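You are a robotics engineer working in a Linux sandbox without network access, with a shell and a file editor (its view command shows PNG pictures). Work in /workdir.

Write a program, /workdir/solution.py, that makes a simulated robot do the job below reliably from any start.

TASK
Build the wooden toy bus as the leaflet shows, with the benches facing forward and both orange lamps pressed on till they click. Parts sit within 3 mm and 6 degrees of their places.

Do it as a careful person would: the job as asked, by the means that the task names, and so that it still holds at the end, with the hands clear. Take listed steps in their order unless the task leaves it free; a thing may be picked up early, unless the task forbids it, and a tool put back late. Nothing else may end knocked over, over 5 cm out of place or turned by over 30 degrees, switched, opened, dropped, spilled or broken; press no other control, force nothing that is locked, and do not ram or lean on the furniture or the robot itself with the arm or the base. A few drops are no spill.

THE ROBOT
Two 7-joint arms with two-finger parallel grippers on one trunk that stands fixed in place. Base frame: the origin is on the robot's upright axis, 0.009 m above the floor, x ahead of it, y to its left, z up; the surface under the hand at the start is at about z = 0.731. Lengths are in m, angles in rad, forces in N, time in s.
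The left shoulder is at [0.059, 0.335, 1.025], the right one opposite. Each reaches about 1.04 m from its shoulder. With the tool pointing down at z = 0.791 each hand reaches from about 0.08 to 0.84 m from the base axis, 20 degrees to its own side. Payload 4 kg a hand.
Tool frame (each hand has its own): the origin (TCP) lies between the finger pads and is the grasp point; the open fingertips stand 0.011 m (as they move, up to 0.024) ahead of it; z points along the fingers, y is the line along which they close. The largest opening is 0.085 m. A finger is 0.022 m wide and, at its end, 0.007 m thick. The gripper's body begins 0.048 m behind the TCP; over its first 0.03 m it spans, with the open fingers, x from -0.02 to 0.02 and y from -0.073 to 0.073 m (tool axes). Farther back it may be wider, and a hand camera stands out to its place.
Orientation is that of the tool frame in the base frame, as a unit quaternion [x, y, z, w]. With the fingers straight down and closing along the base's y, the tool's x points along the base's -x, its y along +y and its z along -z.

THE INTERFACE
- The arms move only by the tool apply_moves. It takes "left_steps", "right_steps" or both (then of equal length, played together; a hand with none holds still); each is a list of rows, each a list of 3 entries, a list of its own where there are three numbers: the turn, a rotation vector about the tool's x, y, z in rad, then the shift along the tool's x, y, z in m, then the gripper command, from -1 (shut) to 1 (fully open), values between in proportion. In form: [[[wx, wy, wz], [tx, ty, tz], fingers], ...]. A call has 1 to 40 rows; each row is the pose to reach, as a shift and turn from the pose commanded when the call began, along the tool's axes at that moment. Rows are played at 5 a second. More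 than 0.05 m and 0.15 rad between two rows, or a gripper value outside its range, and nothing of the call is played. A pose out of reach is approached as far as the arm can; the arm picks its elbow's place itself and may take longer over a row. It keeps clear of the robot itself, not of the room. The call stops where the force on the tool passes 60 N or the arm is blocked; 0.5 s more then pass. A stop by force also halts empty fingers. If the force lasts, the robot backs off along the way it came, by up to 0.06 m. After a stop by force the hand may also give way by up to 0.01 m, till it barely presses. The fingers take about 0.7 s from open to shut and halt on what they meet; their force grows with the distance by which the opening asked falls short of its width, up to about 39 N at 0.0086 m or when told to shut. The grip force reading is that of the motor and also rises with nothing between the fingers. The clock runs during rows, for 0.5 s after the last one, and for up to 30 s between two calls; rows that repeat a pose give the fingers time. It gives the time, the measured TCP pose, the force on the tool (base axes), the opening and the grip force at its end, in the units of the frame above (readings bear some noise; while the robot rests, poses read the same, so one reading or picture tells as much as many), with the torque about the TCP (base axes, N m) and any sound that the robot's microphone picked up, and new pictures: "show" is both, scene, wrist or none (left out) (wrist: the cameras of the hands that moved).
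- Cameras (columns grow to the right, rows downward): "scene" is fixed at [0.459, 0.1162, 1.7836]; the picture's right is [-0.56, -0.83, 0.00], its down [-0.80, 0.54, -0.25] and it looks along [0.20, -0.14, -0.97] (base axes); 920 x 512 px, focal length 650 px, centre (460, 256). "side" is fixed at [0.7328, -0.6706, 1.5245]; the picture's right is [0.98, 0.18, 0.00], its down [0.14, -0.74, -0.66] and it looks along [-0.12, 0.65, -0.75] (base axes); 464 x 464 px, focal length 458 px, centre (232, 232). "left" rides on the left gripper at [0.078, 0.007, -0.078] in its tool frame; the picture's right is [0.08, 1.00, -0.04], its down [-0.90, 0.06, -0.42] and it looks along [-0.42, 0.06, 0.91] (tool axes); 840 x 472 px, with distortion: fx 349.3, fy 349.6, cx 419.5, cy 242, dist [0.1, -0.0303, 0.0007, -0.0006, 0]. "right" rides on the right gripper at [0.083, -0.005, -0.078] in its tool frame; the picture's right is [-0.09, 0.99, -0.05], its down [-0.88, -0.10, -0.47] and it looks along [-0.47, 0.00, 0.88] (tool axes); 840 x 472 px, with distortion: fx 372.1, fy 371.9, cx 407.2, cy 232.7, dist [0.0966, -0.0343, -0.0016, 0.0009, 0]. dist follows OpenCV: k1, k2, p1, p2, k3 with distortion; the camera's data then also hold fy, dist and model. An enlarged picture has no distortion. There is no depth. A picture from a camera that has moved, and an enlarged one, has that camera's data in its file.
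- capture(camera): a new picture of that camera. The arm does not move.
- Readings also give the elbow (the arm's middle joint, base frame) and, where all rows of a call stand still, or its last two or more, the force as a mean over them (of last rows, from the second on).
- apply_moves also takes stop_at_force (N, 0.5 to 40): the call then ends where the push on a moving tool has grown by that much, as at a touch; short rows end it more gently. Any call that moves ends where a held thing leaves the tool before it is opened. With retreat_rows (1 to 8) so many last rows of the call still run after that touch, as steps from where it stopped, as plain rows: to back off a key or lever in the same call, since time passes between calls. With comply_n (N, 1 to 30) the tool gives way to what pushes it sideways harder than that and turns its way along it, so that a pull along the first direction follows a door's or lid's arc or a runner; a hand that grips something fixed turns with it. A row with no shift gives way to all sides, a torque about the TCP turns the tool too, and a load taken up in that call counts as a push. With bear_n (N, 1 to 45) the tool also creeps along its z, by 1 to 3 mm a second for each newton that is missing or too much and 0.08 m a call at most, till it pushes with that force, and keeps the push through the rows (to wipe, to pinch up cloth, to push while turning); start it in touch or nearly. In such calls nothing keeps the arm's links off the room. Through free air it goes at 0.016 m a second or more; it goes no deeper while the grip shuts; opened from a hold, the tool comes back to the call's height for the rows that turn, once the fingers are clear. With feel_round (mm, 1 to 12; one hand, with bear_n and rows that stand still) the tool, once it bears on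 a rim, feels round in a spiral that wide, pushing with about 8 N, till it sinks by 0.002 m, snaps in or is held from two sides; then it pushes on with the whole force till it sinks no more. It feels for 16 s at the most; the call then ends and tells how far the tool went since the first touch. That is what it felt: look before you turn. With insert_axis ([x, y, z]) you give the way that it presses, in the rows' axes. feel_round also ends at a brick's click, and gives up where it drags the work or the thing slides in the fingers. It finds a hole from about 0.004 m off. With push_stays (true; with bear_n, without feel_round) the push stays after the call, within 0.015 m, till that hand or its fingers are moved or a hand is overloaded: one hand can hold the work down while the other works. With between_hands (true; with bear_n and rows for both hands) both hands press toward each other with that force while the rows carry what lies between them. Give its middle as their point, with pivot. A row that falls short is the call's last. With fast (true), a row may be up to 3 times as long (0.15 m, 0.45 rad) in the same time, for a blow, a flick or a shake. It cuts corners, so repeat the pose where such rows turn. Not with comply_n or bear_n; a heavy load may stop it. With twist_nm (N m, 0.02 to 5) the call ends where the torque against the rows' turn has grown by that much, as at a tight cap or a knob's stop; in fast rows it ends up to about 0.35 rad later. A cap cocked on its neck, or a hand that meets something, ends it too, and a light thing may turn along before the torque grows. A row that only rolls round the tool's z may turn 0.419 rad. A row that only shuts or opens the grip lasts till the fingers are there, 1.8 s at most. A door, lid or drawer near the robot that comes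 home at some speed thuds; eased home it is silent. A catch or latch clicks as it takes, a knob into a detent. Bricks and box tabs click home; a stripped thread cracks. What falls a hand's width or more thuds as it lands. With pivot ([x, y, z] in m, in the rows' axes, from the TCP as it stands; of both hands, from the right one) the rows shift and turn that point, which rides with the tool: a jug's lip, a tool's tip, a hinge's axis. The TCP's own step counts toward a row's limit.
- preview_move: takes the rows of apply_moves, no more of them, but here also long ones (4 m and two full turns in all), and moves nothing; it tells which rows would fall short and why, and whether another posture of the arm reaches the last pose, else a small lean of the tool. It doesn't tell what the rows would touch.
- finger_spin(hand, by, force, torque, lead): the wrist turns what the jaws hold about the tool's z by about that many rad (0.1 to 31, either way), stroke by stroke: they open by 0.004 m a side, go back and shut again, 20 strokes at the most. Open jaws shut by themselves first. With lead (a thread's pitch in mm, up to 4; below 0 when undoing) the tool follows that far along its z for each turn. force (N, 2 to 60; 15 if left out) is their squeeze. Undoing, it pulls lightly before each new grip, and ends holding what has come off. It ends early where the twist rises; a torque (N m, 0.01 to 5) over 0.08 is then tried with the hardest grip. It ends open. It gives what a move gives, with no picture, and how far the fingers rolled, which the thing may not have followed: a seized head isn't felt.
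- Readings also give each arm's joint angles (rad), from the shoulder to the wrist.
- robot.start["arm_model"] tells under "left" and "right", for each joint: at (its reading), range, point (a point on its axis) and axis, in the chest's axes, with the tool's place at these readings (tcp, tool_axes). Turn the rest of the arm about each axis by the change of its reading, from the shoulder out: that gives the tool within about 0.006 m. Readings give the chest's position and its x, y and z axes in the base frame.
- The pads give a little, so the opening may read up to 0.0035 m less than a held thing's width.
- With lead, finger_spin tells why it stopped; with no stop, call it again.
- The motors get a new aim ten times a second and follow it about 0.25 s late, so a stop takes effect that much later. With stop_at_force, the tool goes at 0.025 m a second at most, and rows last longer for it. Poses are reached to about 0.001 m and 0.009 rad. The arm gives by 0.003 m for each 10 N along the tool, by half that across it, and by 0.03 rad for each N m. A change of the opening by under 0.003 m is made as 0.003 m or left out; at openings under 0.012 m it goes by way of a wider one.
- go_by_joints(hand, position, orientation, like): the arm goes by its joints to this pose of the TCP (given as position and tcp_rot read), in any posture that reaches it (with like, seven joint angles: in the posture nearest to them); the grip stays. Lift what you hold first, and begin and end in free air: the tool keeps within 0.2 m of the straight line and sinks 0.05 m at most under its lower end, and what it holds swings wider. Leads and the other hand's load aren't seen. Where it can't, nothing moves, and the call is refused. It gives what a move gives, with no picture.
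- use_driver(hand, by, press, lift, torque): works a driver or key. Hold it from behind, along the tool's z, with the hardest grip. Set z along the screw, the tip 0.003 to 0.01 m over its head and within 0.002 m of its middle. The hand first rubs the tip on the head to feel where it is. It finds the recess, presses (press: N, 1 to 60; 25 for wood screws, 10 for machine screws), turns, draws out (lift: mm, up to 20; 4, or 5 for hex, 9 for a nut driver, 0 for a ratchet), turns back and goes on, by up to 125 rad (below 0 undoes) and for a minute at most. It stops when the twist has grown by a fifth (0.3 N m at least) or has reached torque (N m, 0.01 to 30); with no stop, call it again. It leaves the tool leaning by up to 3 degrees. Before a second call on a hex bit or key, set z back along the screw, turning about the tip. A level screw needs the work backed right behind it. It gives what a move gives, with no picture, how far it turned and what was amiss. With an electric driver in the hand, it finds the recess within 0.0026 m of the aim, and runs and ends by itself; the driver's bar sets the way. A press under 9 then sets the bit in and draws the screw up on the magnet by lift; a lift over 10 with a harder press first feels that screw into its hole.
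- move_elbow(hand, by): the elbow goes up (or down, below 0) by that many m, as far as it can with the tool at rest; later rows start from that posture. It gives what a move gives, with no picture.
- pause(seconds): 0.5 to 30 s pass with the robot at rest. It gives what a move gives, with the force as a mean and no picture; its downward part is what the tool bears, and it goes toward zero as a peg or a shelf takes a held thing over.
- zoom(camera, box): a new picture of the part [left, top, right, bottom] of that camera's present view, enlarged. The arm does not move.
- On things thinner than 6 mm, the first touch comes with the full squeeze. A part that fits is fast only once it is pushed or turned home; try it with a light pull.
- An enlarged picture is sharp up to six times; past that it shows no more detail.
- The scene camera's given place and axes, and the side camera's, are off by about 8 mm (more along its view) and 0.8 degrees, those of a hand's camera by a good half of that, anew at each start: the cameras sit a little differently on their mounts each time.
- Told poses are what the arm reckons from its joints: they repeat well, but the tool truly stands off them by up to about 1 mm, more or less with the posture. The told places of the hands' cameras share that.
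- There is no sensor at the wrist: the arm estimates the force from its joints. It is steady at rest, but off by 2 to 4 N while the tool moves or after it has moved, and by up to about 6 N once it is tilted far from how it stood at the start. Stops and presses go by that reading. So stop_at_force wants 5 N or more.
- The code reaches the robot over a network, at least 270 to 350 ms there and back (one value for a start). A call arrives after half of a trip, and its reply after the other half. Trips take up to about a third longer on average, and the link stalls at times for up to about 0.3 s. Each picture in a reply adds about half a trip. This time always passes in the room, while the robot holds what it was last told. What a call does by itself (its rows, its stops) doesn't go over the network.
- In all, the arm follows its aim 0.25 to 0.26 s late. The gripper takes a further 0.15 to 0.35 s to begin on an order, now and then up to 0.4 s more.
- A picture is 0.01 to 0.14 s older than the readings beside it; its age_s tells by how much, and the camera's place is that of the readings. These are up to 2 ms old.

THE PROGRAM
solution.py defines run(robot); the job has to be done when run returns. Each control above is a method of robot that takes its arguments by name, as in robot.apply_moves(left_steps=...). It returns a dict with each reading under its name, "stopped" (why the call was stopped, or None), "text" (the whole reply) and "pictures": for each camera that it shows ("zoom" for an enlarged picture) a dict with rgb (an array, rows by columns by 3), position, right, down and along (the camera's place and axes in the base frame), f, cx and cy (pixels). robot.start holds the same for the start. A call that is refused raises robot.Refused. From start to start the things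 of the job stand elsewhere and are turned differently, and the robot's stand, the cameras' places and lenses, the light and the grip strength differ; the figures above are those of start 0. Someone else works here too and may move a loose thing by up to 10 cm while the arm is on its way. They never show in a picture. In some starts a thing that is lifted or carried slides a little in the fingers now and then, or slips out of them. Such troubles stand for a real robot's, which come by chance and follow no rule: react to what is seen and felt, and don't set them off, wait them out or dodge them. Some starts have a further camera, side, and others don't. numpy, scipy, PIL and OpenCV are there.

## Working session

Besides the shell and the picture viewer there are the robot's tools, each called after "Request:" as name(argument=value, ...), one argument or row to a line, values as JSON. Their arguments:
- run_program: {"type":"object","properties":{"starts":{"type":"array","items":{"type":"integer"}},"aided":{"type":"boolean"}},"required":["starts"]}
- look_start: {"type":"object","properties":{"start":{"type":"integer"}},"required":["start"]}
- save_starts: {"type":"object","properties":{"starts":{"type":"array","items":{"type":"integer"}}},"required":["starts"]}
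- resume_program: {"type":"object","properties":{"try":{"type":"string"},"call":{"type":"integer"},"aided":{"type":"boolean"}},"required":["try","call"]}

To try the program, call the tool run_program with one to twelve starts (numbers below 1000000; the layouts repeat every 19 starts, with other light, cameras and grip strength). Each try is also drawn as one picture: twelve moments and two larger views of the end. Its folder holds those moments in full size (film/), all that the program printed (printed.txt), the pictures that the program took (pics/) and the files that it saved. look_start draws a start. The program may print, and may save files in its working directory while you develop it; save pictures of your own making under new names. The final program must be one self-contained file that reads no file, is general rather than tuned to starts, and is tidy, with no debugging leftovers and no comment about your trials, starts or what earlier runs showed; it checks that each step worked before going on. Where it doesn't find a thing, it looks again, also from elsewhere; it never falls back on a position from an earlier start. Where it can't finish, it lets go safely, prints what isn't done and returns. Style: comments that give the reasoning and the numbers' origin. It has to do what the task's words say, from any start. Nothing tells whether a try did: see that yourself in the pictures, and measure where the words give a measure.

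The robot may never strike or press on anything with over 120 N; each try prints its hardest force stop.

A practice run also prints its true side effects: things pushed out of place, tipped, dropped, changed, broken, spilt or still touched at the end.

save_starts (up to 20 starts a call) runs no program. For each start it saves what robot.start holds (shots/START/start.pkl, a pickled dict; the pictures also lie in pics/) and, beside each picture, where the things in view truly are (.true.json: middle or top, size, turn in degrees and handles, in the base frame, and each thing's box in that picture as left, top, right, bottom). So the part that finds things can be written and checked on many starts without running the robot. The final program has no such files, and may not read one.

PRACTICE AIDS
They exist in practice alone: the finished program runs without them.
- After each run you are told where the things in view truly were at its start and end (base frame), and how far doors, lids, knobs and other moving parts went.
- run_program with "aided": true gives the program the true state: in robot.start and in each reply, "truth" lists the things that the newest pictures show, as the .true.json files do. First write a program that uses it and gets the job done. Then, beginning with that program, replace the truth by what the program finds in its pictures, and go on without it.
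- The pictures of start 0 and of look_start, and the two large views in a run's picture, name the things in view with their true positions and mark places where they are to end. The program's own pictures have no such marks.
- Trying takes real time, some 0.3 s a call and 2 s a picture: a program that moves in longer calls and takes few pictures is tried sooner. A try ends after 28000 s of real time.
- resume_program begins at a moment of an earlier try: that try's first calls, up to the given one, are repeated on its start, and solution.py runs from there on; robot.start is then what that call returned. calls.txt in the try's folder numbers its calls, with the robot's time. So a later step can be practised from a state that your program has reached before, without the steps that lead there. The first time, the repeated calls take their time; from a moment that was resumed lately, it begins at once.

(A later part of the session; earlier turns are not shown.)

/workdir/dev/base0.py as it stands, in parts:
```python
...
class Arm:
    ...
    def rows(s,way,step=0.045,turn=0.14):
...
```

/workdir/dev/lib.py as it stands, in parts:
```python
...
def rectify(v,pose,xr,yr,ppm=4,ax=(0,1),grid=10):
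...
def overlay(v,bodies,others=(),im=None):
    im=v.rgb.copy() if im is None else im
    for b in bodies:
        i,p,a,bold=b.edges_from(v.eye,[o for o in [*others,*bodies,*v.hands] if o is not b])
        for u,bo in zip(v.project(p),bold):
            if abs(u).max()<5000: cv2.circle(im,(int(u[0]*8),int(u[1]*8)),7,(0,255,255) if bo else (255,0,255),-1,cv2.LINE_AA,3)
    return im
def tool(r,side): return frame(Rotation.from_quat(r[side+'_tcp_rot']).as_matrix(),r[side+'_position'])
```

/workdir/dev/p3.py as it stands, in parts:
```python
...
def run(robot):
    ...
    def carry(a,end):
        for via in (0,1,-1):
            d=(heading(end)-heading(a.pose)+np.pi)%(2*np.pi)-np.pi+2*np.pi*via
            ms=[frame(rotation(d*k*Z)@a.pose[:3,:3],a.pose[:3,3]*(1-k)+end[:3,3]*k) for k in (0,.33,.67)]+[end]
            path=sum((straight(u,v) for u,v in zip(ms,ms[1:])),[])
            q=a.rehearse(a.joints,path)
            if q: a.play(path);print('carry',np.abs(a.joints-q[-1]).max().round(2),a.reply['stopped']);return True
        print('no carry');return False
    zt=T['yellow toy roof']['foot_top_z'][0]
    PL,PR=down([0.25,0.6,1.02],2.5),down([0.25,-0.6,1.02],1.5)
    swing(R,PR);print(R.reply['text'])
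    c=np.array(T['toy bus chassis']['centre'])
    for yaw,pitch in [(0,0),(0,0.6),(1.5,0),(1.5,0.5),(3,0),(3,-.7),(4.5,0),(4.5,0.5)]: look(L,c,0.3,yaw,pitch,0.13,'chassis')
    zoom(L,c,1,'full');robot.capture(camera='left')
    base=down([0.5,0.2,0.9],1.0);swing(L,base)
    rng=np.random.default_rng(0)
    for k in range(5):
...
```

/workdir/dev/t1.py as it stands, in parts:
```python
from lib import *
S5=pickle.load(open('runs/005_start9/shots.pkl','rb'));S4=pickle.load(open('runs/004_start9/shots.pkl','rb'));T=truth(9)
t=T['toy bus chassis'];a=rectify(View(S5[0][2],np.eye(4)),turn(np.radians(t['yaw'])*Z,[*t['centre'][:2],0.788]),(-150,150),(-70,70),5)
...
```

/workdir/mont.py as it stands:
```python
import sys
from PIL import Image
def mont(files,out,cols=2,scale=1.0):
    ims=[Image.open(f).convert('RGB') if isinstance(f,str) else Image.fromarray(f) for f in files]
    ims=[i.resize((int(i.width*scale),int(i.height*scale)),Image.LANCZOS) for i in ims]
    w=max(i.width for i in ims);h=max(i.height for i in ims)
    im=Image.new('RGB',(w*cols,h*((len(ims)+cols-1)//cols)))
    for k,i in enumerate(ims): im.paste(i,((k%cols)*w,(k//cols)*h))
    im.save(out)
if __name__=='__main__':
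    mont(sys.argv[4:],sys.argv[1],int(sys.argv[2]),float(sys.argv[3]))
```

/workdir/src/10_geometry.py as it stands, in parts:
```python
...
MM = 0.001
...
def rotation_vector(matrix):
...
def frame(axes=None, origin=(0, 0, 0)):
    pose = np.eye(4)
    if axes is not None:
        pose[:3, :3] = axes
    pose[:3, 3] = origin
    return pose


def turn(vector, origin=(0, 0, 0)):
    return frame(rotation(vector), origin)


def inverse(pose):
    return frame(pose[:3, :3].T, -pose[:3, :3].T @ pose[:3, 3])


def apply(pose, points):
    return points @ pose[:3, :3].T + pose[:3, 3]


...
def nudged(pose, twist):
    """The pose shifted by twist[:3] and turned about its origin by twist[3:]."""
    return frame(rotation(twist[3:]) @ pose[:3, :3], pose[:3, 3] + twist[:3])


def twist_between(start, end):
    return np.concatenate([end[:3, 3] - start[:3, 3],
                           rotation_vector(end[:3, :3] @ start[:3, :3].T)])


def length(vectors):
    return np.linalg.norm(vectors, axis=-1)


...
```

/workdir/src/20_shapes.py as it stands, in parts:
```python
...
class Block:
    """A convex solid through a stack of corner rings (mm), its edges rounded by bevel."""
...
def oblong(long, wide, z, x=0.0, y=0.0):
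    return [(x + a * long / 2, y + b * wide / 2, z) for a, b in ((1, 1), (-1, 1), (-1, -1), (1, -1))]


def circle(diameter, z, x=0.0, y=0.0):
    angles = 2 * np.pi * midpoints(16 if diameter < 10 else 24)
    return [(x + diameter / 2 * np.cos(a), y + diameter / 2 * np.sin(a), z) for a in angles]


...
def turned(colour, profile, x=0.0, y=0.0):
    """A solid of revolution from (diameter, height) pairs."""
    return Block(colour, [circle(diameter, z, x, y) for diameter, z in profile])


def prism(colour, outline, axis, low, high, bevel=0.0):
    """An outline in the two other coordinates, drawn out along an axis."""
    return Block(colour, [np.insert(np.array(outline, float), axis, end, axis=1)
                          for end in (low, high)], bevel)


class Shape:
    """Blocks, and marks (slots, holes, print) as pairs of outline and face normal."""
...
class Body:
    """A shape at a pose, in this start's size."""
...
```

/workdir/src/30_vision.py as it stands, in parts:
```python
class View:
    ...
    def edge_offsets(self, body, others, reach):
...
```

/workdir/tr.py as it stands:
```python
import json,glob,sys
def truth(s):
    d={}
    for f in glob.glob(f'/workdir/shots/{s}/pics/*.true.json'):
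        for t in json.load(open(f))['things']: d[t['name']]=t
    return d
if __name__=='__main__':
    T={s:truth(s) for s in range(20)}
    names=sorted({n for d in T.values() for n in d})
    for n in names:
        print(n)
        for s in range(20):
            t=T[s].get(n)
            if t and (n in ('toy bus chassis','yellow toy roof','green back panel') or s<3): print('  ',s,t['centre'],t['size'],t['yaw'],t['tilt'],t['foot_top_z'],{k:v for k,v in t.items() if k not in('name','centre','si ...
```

View /workdir/pics/m.png

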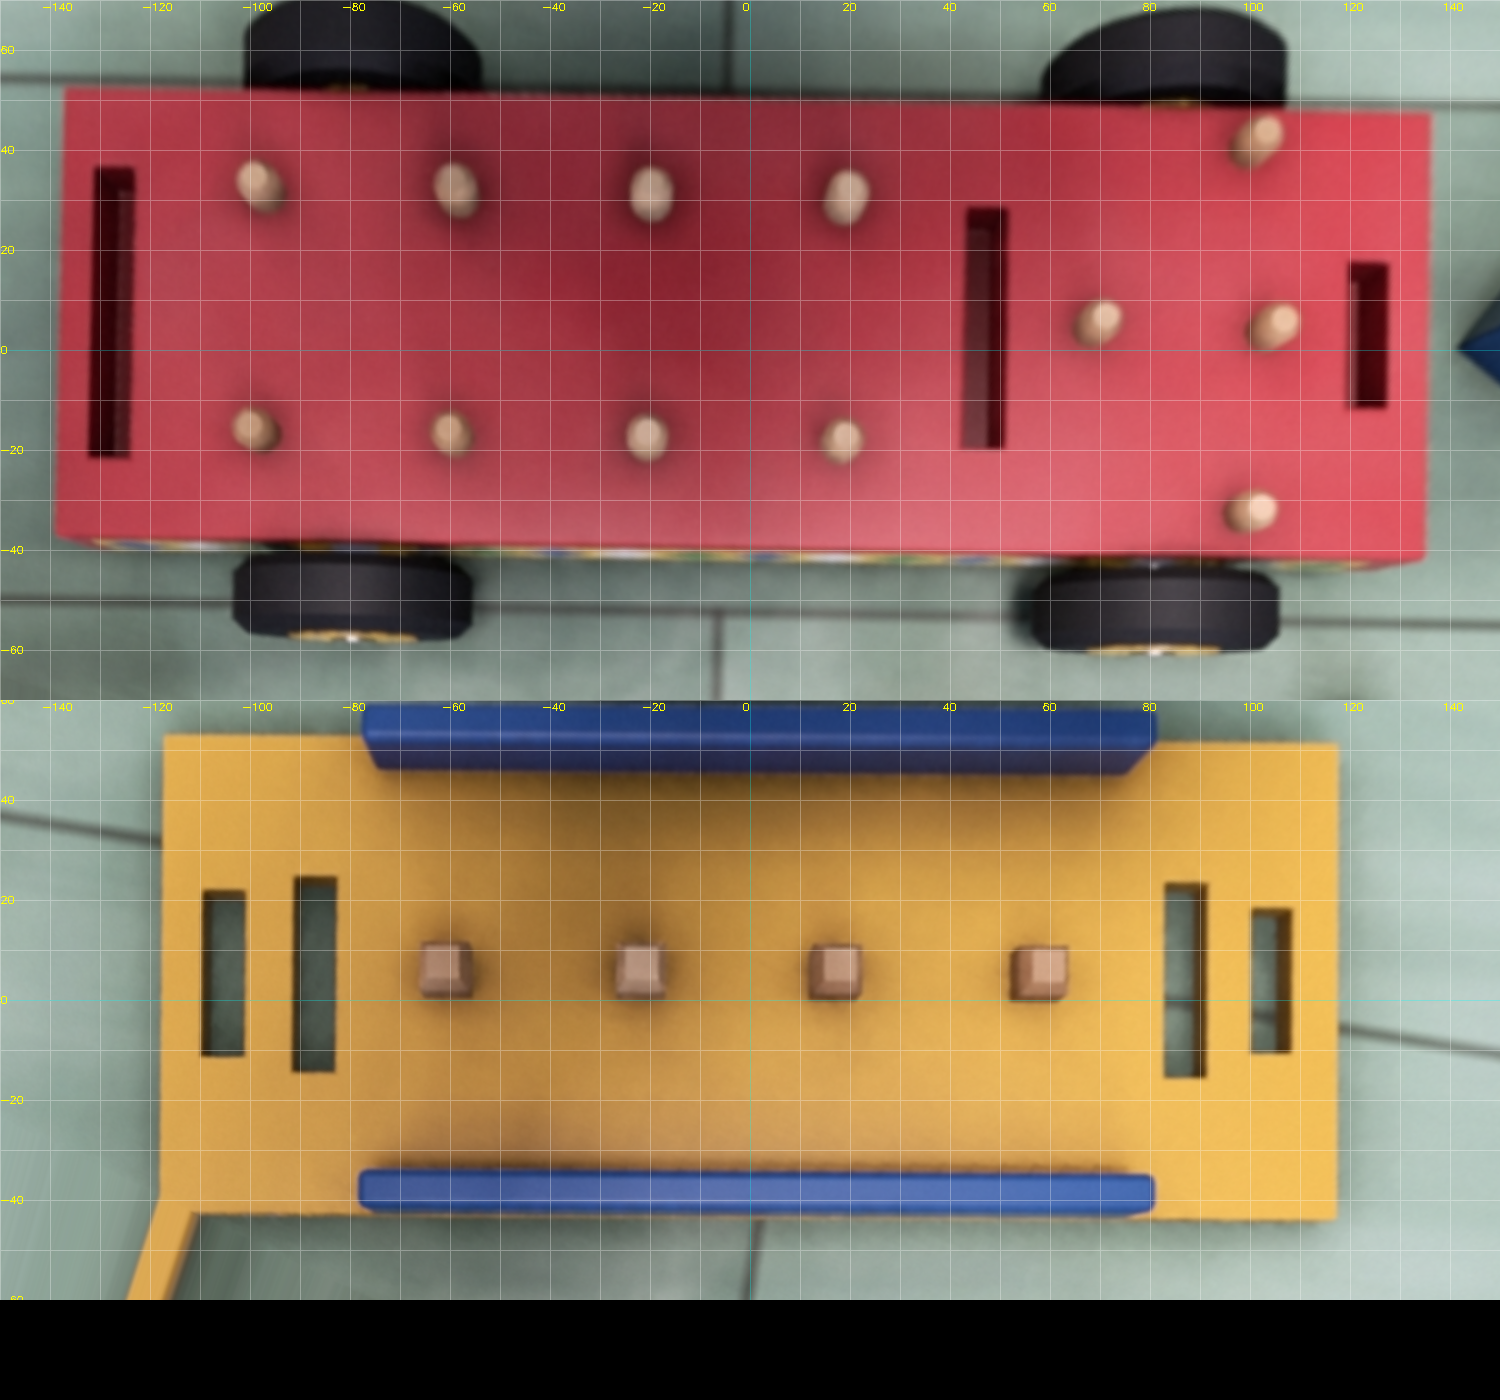

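```bash
cd /workdir && cat > dev/meas.py <<'E'
from lib import *
def shape_fit(build,p,free,views,pose,scale,mounts,fit_mount=False,fit_scale=False,reaches=(6,4,3,2,1.5,1,1,.7,.7),others=lambda v:[],slackv=0.3,fixrot=()):
    # views carry .side and optional .rel (tool pose for held things)
    p=dict(p);nv=len(views);dv=np.zeros((nv,6));sides=['left','right']
    for it,reach in enumerate(reaches):
        sh=build(**p);fr=free if it>=3 else [];D=[]
        for k in fr:
            l2=build(**{**p,k:p[k]+0.02}).lines[sh.line];l1=sh.lines[sh.line]
            t=(length(sh.edges[0]-l1[:,0])/length(l1[:,1]-l1[:,0]))[:,None]
            D.append((l2[:,0]*(1-t)+l2[:,1]*t-sh.edges[0])/0.02/MM)
        n=19+len(fr)+6*nv;rows=[];rs=[];ws=[];per=[]
        for j,v in enumerate(views):
            v.pose=nudged(v.told@mounts[v.side],dv[j]);rel=getattr(v,'rel',np.eye(4))
            b=Body(sh,rel@pose,scale);i,P,A,bold,r,w,px=v.edge_offsets(b,others(v),reach*MM)
            J=np.zeros((len(i),n));o=P-b.pose[:3,3];J[:,:3]=A@rel[:3,:3];J[:,3:6]=np.cross(o,A)@rel[:3,:3]
            if fit_scale: J[:,6]=(o*A).sum(1)
            C=-np.hstack([A,np.cross(P-v.eye,A)])
            if fit_mount: k=7+6*sides.index(v.side);J[:,k:k+3]=C[:,:3]@v.pose[:3,:3];J[:,k+3:k+6]=C[:,3:]@v.pose[:3,:3]
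            for k,d in enumerate(D): J[:,19+k]=((scale*d[i]@b.pose[:3,:3].T)*A).sum(1)
            k=19+len(fr)+6*j;J[:,k:k+6]=C
            rows.append(J);rs.append(r);ws.append(w*np.where(bold,1,.3));per.append(np.median(np.abs(r[w>0]))*1e3 if (w>0).any() else -1)
        J=np.vstack(rows);r=np.concatenate(rs);w=np.concatenate(ws);x=np.zeros(n)
        sig=np.r_[[.02]*3,[.1]*3,.05,([.01]*3+[.02]*3)*2,[.002]*len(fr),([slackv*MM]*3+[slackv*0.003]*3)*nv];x0=np.r_[np.zeros(n-6*nv),dv.ravel()]
        for k in fixrot: sig[k]=1e-7
        for _ in range(8):
            W=w/(1+((r-J@x)/(reach*MM/4))**2)/(0.5*MM)**2
            H=J.T@(J*W[:,None])+np.diag(sig**-2.);x=np.linalg.solve(H,J.T@(W*r)-x0/sig**2)
        pose=nudged(pose,x[:6]);scale*=1+x[6];dv+=x[n-6*nv:].reshape(nv,6)
        for k,s in enumerate(sides): mounts[s]=mounts[s]@turn(x[10+6*k:13+6*k],x[7+6*k:10+6*k])
        for k,key in enumerate(fr): p[key]+=x[19+k]/MM
    sd=np.sqrt(np.diag(np.linalg.inv(H)))[19:]/MM
    print(build.__name__,'res',np.array(per),'scale',round(scale,4),'pos',pose[:3,3]*1e3,'rot',np.degrees(rotation_vector(pose)))
    print('  ',' '.join(f'{k}={p[k]:.2f}'+('?' if s>.3 else '') for k,s in zip(free,sd)))
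    for j,v in enumerate(views): v.pose=nudged(v.told@mounts[v.side],dv[j])
    return p,pose,scale,dv
def V(s):
    v=View(s[2],np.eye(4));v.side=s[1];v.reply=s[3];return v
S5=pickle.load(open('runs/005_start9/shots.pkl','rb'));S4=pickle.load(open('runs/004_start9/shots.pkl','rb'));T=truth(9)
def tpose(n,z=None,dy=0): t=T[n];return turn(np.radians(t['yaw']+dy)*Z,[*t['centre'][:2],t['foot_top_z'][0] if z is None else z])
E
cat > dev/t2.py <<'E'
from meas import *
def chassis(L,W,H,d,dt,h1,h2,b0,b1,b2,b3,by,n0,n1,lx,ly,ld,lh,s0,s1,s2,w0,w1,w2,sw,wx0,wx1,wz,wd,wy0,wy1,wc,wdc):
    peg=lambda x,y,d=d,h=h2: turned('wood',[(d,0),(d,h-h2+h1),(dt,h)],x,y)
    wheel=lambda x,s: Block('black',[[(x+a,s*y,wz+b) for a,b,_ in circle(D,0)] for D,y in ((wdc,wy0),(wd,wy0+wc),(wd,wy1-wc),(wdc,wy1))])
    return Shape([box('red',L,W,-H,0,bevel=.5)]+[peg(x,s*by) for x in(b0,b1,b2,b3) for s in(1,-1)]+[peg(n0,0),peg(n1,0),peg(lx,ly,ld,lh),peg(lx,-ly,ld,lh)]+[wheel(x,s) for x in(wx0,wx1) for s in(1,-1)],[(oblong(sw,w,0,x),Z) for x,w in((s0,w0),(s1,w1),(s2,w2))])
p=dict(L=286,W=94,H=22,d=8,dt=5,h1=7,h2=10,b0=-101.5,b1=-61,b2=-20.5,b3=20,by=25,n0=73,n1=109,lx=105.5,ly=39,ld=8,lh=10,s0=-133,s1=51,s2=131,w0=60.6,w1=50.6,w2=30.6,sw=8.7,wx0=-90,wx1=94,wz=-18,wd=52,wy0=49,wy1=65,wc=3,wdc=46)
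vs=[V(s) for s in S5 if s[0]=='chassis'];M={'left':np.eye(4),'right':np.eye(4)}
p,pose,sc,dv=shape_fit(chassis,p,[],vs,tpose('toy bus chassis',0.788),0.947,M,True,True,reaches=(10,8,6,4,3,2))
p,pose,sc,dv=shape_fit(chassis,p,[k for k in p if k!='L'],vs,pose,sc,M,True,True,reaches=(3,3,3,3,2,2,1.5,1,1))
print(dv*1e3);print({k:twist_between(np.eye(4),m)*1e3 for k,m in M.items()})
pickle.dump((M,sc,p,pose),open('dev/cal9.pkl','wb'))
mont([overlay(v,[Body(chassis(**p),pose,sc)]) for v in (vs[1],vs[3],vs[7],vs[9])],'pics/m.png',2)
E
time python3 dev/t2.py
```

```text
chassis res [0.39 0.35 0.28 0.28 0.41 0.33 0.29 0.27 0.2  0.26 0.33 0.22] scale 0.5386 pos [519.89 214.7  785.84] rot [  0.35  -0.12 -77.74]
   
chassis res [0.08 0.07 0.09 0.08 0.1  0.09 0.12 0.06 0.08 0.08 0.08 0.08] scale 0.5082 pos [519.85 214.55 785.42] rot [  0.15   0.05 -77.49]
   W=94.17 H=19.76 d=7.86 dt=5.69 h1=8.09 h2=10.31 b0=-100.01 b1=-60.01 b2=-20.05 b3=19.94 by=25.01 n0=71.97 n1=107.99 lx=103.98 ly=38.02 ld=7.81 lh=10.38 s0=-131.96 s1=49.97 s2=129.96 w0=60.32? w1=50.36 w2=30.62? sw=8.62 wx0=-84.35 wx1=92.08 wz=-18.55 wd=51.16 wy0=46.81 wy1=65.24 wc=0.93 wdc=46.06?
[[ 0.3  -0.12  0.05 -0.25 -0.46 -0.09]
 [-0.14  0.05  0.06  0.47 -0.29 -0.24]
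 [ 0.28 -0.18  0.11  0.08 -0.3  -0.08]
 [ 0.12  0.3  -0.04 -0.3  -0.25 -0.01]
 [ 0.04 -0.3  -0.17 -0.47  0.03 -0.18]
 [ 0.17 -0.09 -0.02 -0.19 -0.17  0.33]
 [ 0.05  0.29 -0.06  0.73  0.15  0.25]
 [ 0.02  0.07  0.07  0.2  -0.16 -0.12]
 [-0.29  0.17 -0.05 -0.15  0.32  0.43]
 [ 0.09 -0.28  0.09 -0.37 -0.14 -0.27]
 [-0.59  0.19  0.07  0.21  0.85  0.34]
 [-0.04 -0.08 -0.11 -0.15  0.09  0.03]]
{'left': array([ -1.1 , -25.06, 139.31,  -4.57,   3.28,  -8.04]), 'right': array([  0.78, -37.53, 133.17,   1.83,   3.57,   2.17])}
real	0m46.026s
user	1m27.483s
sys	0m0.710s
```

View /workdir/pics/m.png

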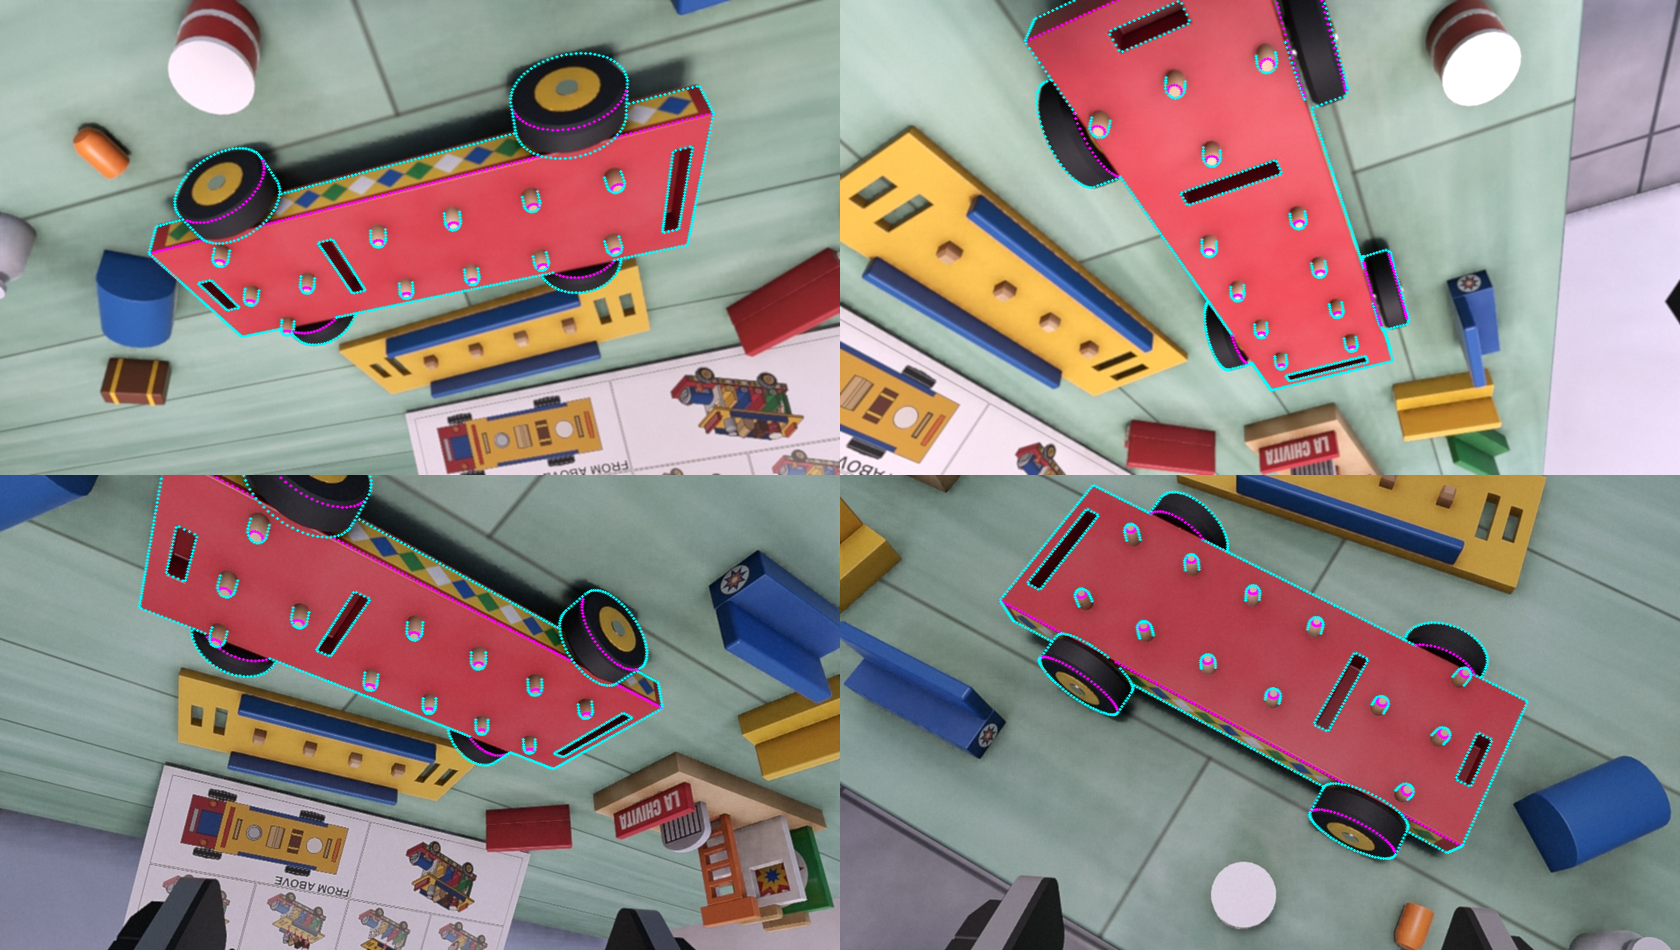

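```bash
cd /workdir && export OMP_NUM_THREADS=1 OPENBLAS_NUM_THREADS=1 && sed -i '1i import os\nos.environ["OPENBLAS_NUM_THREADS"]="1"' dev/lib.py && sed -i 's/0.947,M,True,True/0.9475,M,True,False/; s/pose,sc,M,True,True/pose,sc,M,True,False/; s/H=22/H=20/; s/wx0=-90,wx1=94,wz=-18,wd=52,wy0=49,wy1=65,wc=3,wdc=46/wx0=-84,wx1=92,wz=-17,wd=50,wy0=49,wy1=65,wc=2,wdc=46/; s/b0=-101.5,b1=-61,b2=-20.5/b0=-100,b1=-60,b2=-20/;s/n0=73,n1=109,lx=105.5,ly=39/n0=72,n1=108,lx=104,ly=38/;s/s0=-133,s1=51,s2=131/s0=-132,s1=50,s2=130/;s/reaches=(3,3,3,3,2,2,1.5,1,1)/reaches=(2,1,1,1.5,1.5,1,1,1,1)/' dev/t2.py && python3 dev/t2.py | grep -v '^ *\[' && cat > dev/t3.py <<'E'
from meas import *
M,sc,_,_=pickle.load(open('dev/cal9.pkl','rb'))
def side(s,xr,yr,ppm,k=sc,grid=10):
    v=V(s);v.pose=v.told@M[v.side];o='left' if v.side=='right' else 'right';t=tool(v.reply,o)@turn(np.pi*Y)
    d=apply(inverse(t),v.eye);t[:3,:3]*=k
    return rectify(v,t,xr,yr,ppm,(0,2) if abs(d[1])>abs(d[0]) else (1,2),grid)
ims=[]
for n in ['blue toy bench','blue toy bonnet','red toy drum','brown toy trunk','toy coffee bale','silver toy churn']:
    h=[s for s in S4 if s[0]=='held '+n]
    ims+=[side(s,(-35,35),(-62,10),4.3) for s in (h[:2] if 'bonnet' in n or 'bale' in n or 'trunk' in n else h[1:2])]
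h=[s for s in S5 if s[0]=='held lamp'];ims+=[side(h[i],(-17.5,17.5),(-36,0),8.6,grid=5) for i in(0,4)]
h=[s for s in S5 if s[0]=='held red roof sign'];ims+=[side(h[0],(-17.5,17.5),(-52,-16),8.6,grid=5)]
mont(ims,'pics/m.png',6)
ims=[]
for n in ['red roof sign','orange toy ladder','white windscreen frame','green back panel']:
    ims.append(side([s for s in S5 if s[0]=='held '+n][1],(-52,52),(-130,0),4.4))
mont(ims,'pics/m2.png',4);mont(['pics/m.png','pics/m2.png'],'pics/m.png',1)
g=[s for s in S5 if s[0]=='gripper'];print([s[3]['left_grip_width'] for s in g])
mont([side(g[2],(-120,70),(-30,180),2.6,1)]+[side(g[i],(-85,85),(-30,180),2.6,1) for i in(4,5,6)],'pics/m2.png',4)
E
python3 dev/t3.py
```

```text
chassis res [0.24 0.26 0.24 0.33 0.29 0.25 0.29 0.2  0.24 0.2  0.2  0.21] scale 0.9475 pos [519.68 214.6  788.27] rot [  0.07   0.04 -77.6 ]
   
chassis res [0.1  0.11 0.11 0.13 0.14 0.12 0.17 0.1  0.1  0.12 0.1  0.13] scale 0.9475 pos [519.71 214.59 787.95] rot [  0.08   0.08 -77.56]
   W=94.19 H=19.79 d=7.93 dt=5.61 h1=7.96 h2=10.31 b0=-100.00 b1=-59.99 b2=-20.01 b3=19.99 by=25.00 n0=72.02 n1=108.03 lx=104.04 ly=38.01 ld=7.92 lh=10.37 s0=-131.92 s1=50.00 s2=129.96 w0=60.40 w1=50.39 w2=30.58 sw=8.64 wx0=-83.97 wx1=92.02 wz=-17.69 wd=51.66 wy0=49.54 wy1=65.34 wc=2.83 wdc=45.82
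{'left': array([-2.24, -6.86,  1.41, -5.  ,  2.11, -7.23]), 'right': array([-1.93, -0.03, -1.96,  1.7 ,  3.38,  3.02])}
[0.0852, 0.0451, 0.0144, 0.0144, 0.0852, 0.0451, 0.0144, 0.0144]
```

View /workdir/pics/m.png

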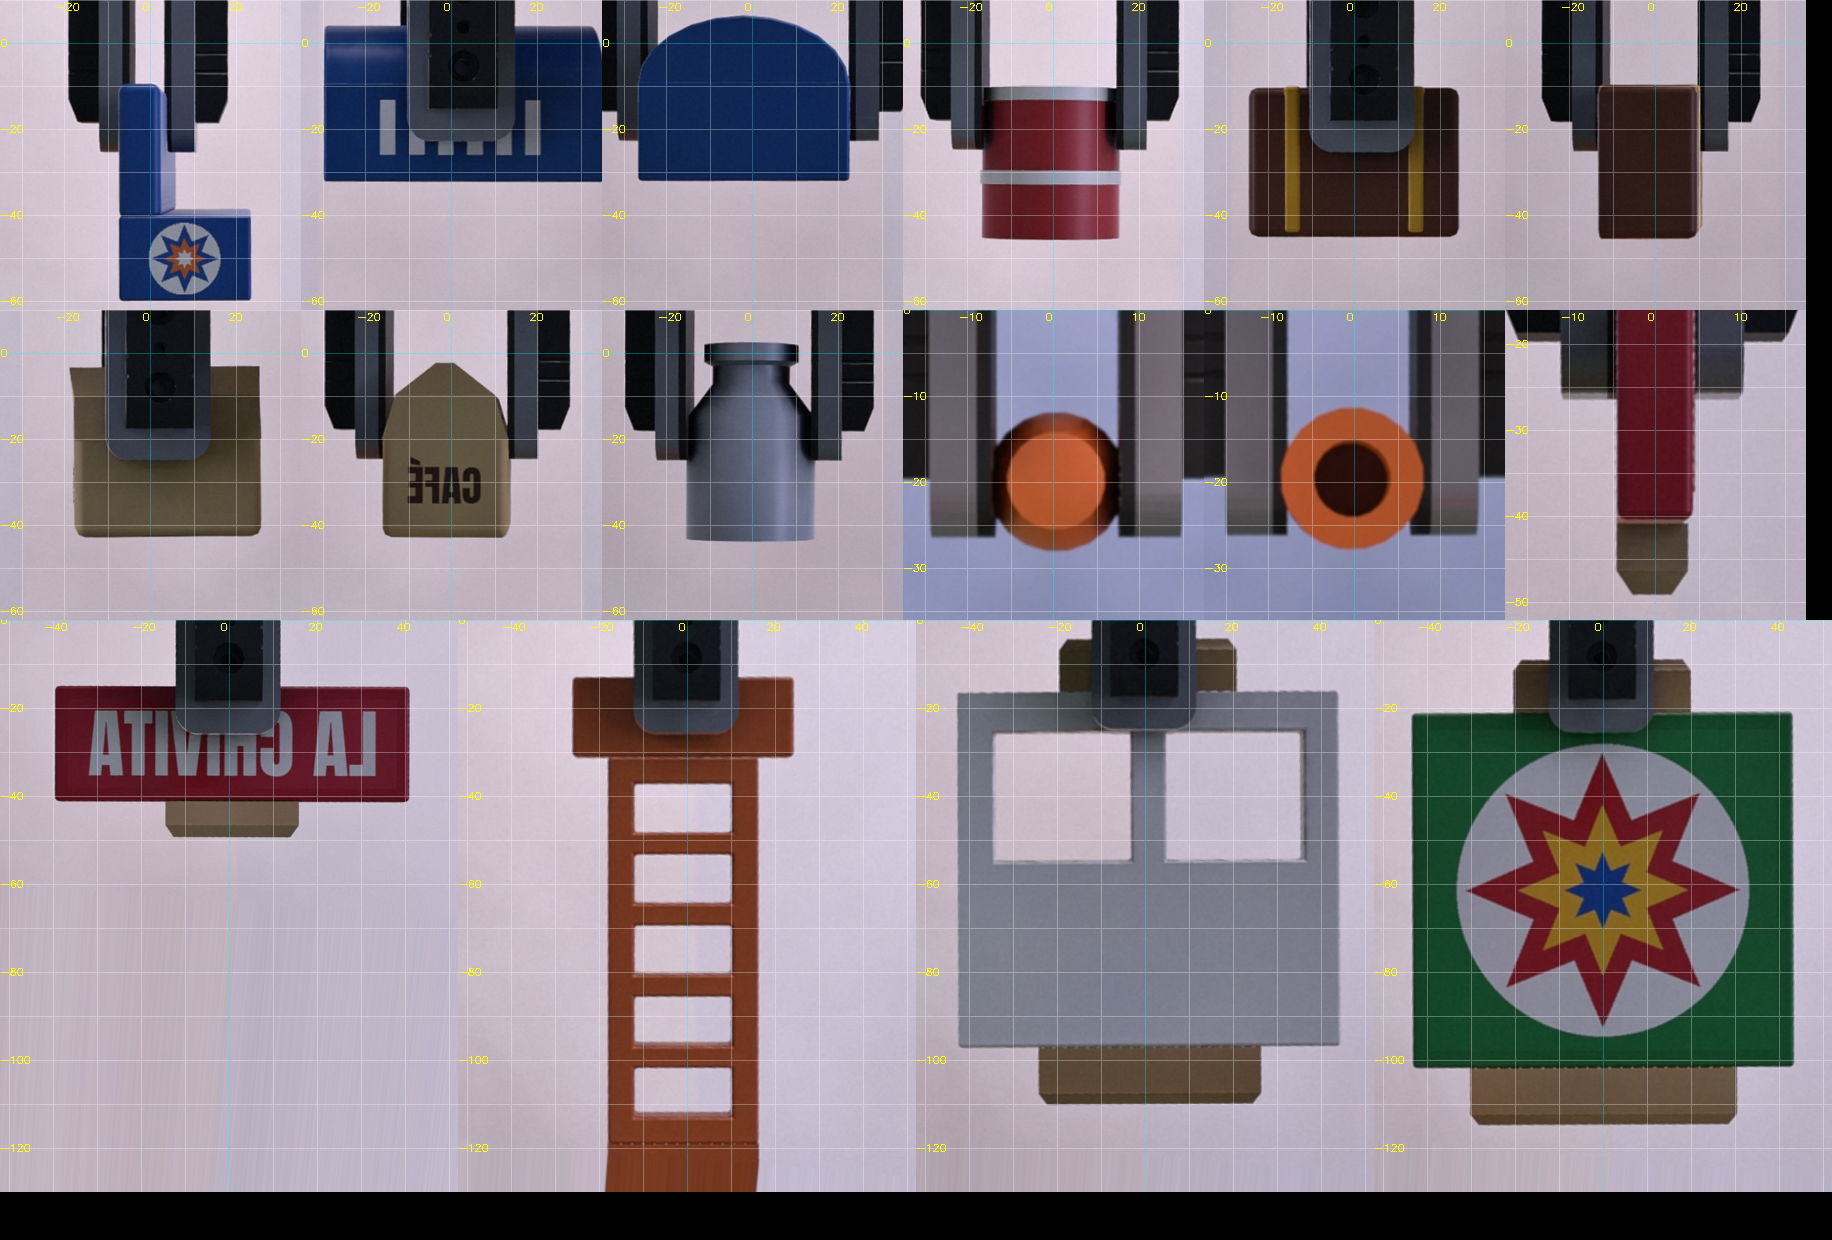

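View /workdir/pics/m2.png

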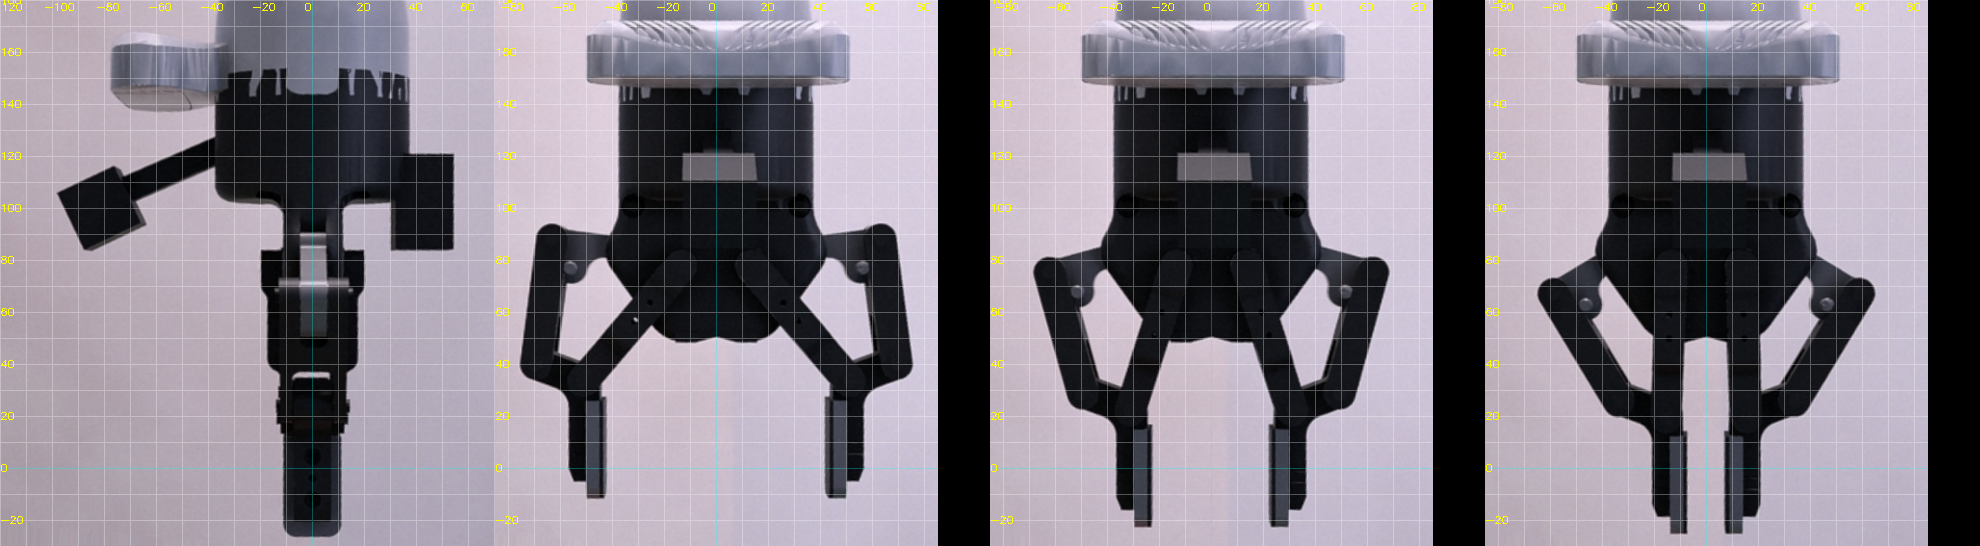

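```bash
cd /workdir && cat > dev/t4.py <<'E'
from meas import *
M,sc,_,cp=pickle.load(open('dev/cal9.pkl','rb'))
def vs(n): return [V(s) for s in S5+S4 if s[0]==n]
def tenon(w,z0,z1,c=2.5,d=1.5): s=np.sign(z1-z0);return Block('wood',[oblong(8,w,z0),oblong(8,w,z1-s*c),oblong(8-2*d,w-2*d,z1)])
def roof(L,W,H,rl,rw,rh,ry,rx,p0,p1,p2,p3,pw,pt,h1,h2,s0,s1,s2,s3,w0,w1,w2,w3,sw):
    return Shape([box('yellow',L,W,0,H,bevel=.5)]+[box('blue',rl,rw,H,rh,rx,s*ry,1.5) for s in(1,-1)]+[Block('wood',[oblong(pw,pw,H,x),oblong(pw,pw,h1,x),oblong(pt,pt,h2,x)]) for x in(p0,p1,p2,p3)],[(oblong(sw,w,H,x),Z) for x,w in((s0,w0),(s1,w1),(s2,w2),(s3,w3))])
def bench(D,W,H,t,HH,W2): return Shape([box('blue',D,W,0,H,bevel=.6),box('blue',t,W2,H,HH,t/2-D/2,bevel=2)],[([(a,s*W/2,9+b) for a,b,_ in circle(15.5,0)],s*Y) for s in(1,-1)])
def bonnet(L,W,H,HH,e): return Shape([prism('blue',[(W/2,0)]+[(W/2*np.sign(np.cos(a))*abs(np.cos(a))**(e/10),H+(HH-H)*abs(np.sin(a))**(e/10)) for a in np.linspace(0,np.pi,13)]+[(-W/2,0)],0,-L/2,L/2)])
def lamp(D,d,h,H,o): return Shape([turned('orange',[(D,0),(D,h),(d,H)])],[(circle(o,0),-Z)])
def drum(D,H,h,D2): return Shape([turned('red',[(D,0),(D,h)]),turned('white',[(D2,h),(D2,H)])])
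def churn(D,h1,d,h2,h3,D2,H): return Shape([turned('silver',[(D,0),(D,h1),(d,h2)]),turned('silver',[(d,h2),(d,h3)]),turned('silver',[(D2,h3),(D2,H)])])
def trunk(L,W,H): return Shape([box('brown',L,W,0,H,bevel=1.5)])
def bale(L,W,h1,L2,h2,L3,H): return Shape([box('straw',L,W,0,h1,bevel=2),prism('straw',[(L/2,h1),(L2/2,h2),(L3/2,H),(-L3/2,H),(-L2/2,h2),(-L/2,h1)],1,-W/2,W/2)])
def rack(L,W,H,x0,x1,x2,x3,x4,gw,g1,g2,lh,sh,ph,th,e):
    up=lambda b,x: Block(b.colour,(b.corners/MM+[x,0,H]).reshape(-1,len(b.faces[0]),3),b.bevel/MM)
    return Shape([box('wood',L,W,0,H,bevel=.5),up(box('green',8,86,0,ph,bevel=.8),x0),up(tenon(40,ph,th),x0),up(box('white',8,86,0,ph,bevel=.8),x1),up(tenon(40,ph,th),x1),up(box('orange',8,34,0,lh-18,bevel=.5),x2),up(box('orange',8,50,lh-18,lh,bevel=1),x2),
      up(prism('silver',[(gw/2,0)]+[(gw/2*np.sign(np.cos(a))*abs(np.cos(a))**(e/10),g1+(g2-g1)*abs(np.sin(a))**(e/10)) for a in np.linspace(0,np.pi,13)]+[(-gw/2,0)],0,-4,4),x3),up(box('red',8,80,0,sh,bevel=.8),x4)])
ims=[];out={}
for f,p,n,pose in [(roof,dict(L=246,W=100,H=8,rl=158,rw=8,rh=24,ry=46,rx=0,p0=-62,p1=-22,p2=18,p3=58,pw=10,pt=7,h1=15.5,h2=18,s0=-110,s1=-91,s2=91,s3=109,w0=34.6,w1=40.6,w2=40.6,w3=30.6,sw=8.7),'roof',tpose('yellow toy roof')),
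 (bench,dict(D=28,W=86,H=18,t=9,HH=46,W2=86),'blue toy bench',None),(bonnet,dict(L=62,W=46,H=22,HH=36,e=10),'blue toy bonnet',None),
 (lamp,dict(D=16,d=11,h=20,H=24,o=8.2),'lamp',turn(np.radians(-164)*Z,[0.5589,-0.2383,0.7545])@turn(np.pi/2*Y)@frame(None,-0.011*Z)),
 (drum,dict(D=32,H=34,h=31,D2=32.4),'red toy drum',None),(churn,dict(D=30,h1=27,d=18,h2=36,h3=41,D2=22,H=45),'silver toy churn',None),(trunk,dict(L=22,W=48,H=34),'brown toy trunk',None),(bale,dict(L=28,W=44,h1=22,L2=24,h2=32,L3=5,H=39),'toy coffee bale',None),
 (rack,dict(L=200,W=96,H=20,x0=-84,x1=-42,x2=0,x3=42,x4=84,gw=46,g1=26,g2=40,lh=99,sh=26,ph=80,th=92,e=10),'rack',tpose('orange toy ladder',0.7465,90))]:
    v=vs(n) if n!='lamp' else [V(s) for s in S5 if s[0]==n]
    p,pose,_,dv=shape_fit(f,p,[k for k in p if k!='x2'],v,tpose(n) if pose is None else pose,sc,M,fixrot=(3,4) if n!='lamp' else ())
    for k in (0,2):
        im=overlay(v[k],[Body(f(**p),pose,sc)]);ims.append(im if n in('roof','rack') else im[:,210:630])
mont(ims[2:-2],'pics/m.png',7,.6);mont([ims[0],ims[-1]],'pics/m2.png',2);mont(['pics/m.png','pics/m2.png'],'pics/m.png',1)
E
python3 dev/t4.py
```

```text
roof res [0.1  0.06 0.07 0.08 0.05] scale 0.9475 pos [682.24 263.1  746.6 ] rot [  0.    -0.   -68.91]
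   L=246.20? W=100.17 H=7.30 rl=157.14 rw=7.91 rh=23.19 ry=46.03 rx=-0.06 p0=-63.03 p1=-23.00 p2=17.08 p3=59.06 pw=10.00 pt=6.62 h1=14.46 h2=17.57 s0=-110.03 s1=-91.05 s2=91.06 s3=109.08 w0=34.78 w1=40.85 w2=40.82 w3=30.27 sw=8.93
bench res [0.07 0.06 0.03 0.06 0.09] scale 0.9475 pos [380.85 343.4  746.73] rot [   0.      0.   -165.93]
   D=27.83 W=85.68 H=17.95 t=8.81 HH=45.97 W2=85.65
bonnet res [0.05 0.04 0.11 0.11 0.07 0.06 0.08 0.09 0.06] scale 0.9475 pos [580.49  25.17 746.45] rot [  0.     0.   154.14]
   L=61.54 W=45.53 H=21.43? HH=35.59 e=10.11?
lamp res [0.04 0.05 0.05 0.02 0.11] scale 0.9475 pos [ 566.8  -236.22  753.34] rot [ 118.72   21.7  -120.2 ]
   D=16.06 d=10.88? h=18.10? H=22.65 o=8.66?
drum res [0.07 0.03 0.05 0.04 0.04] scale 0.9475 pos [418.41 137.36 746.59] rot [   0.      0.   -174.76]
   D=31.84 H=34.60 h=31.46 D2=33.21
churn res [0.03 0.04 0.03 0.03 0.03 0.03 0.03 0.04 0.04] scale 0.9475 pos [521.27 -24.95 746.23] rot [   0.     -0.   -146.17]
   D=30.14 h1=28.08? d=19.68? h2=35.01? h3=41.07? D2=22.15 H=45.14
trunk res [0.06 0.14 0.08 0.14 0.05 0.12 0.08 0.08] scale 0.9475 pos [688.51 -28.45 744.86] rot [  0.    -0.   163.16]
   L=21.61 W=47.64 H=34.76
bale res [0.03 0.1  0.07 0.11 0.12 0.03 0.2  0.09 0.06] scale 0.9475 pos [ 572.13 -147.03  745.67] rot [ 0.    0.   81.43]
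   L=28.05 W=42.22 h1=24.33? L2=21.23? h2=33.00? L3=4.49? H=40.77?
rack res [0.09 0.1  0.13 0.11 0.11 0.11] scale 0.9475 pos [502.84 564.31 746.53] rot [ -0.     0.   -74.32]
   L=195.57 W=96.24 H=19.44 x0=-84.05 x1=-42.11 x3=41.98 x4=84.14 gw=45.00 g1=25.52? g2=39.53? lh=99.28 sh=25.68 ph=80.16 th=92.27 e=9.82?
```

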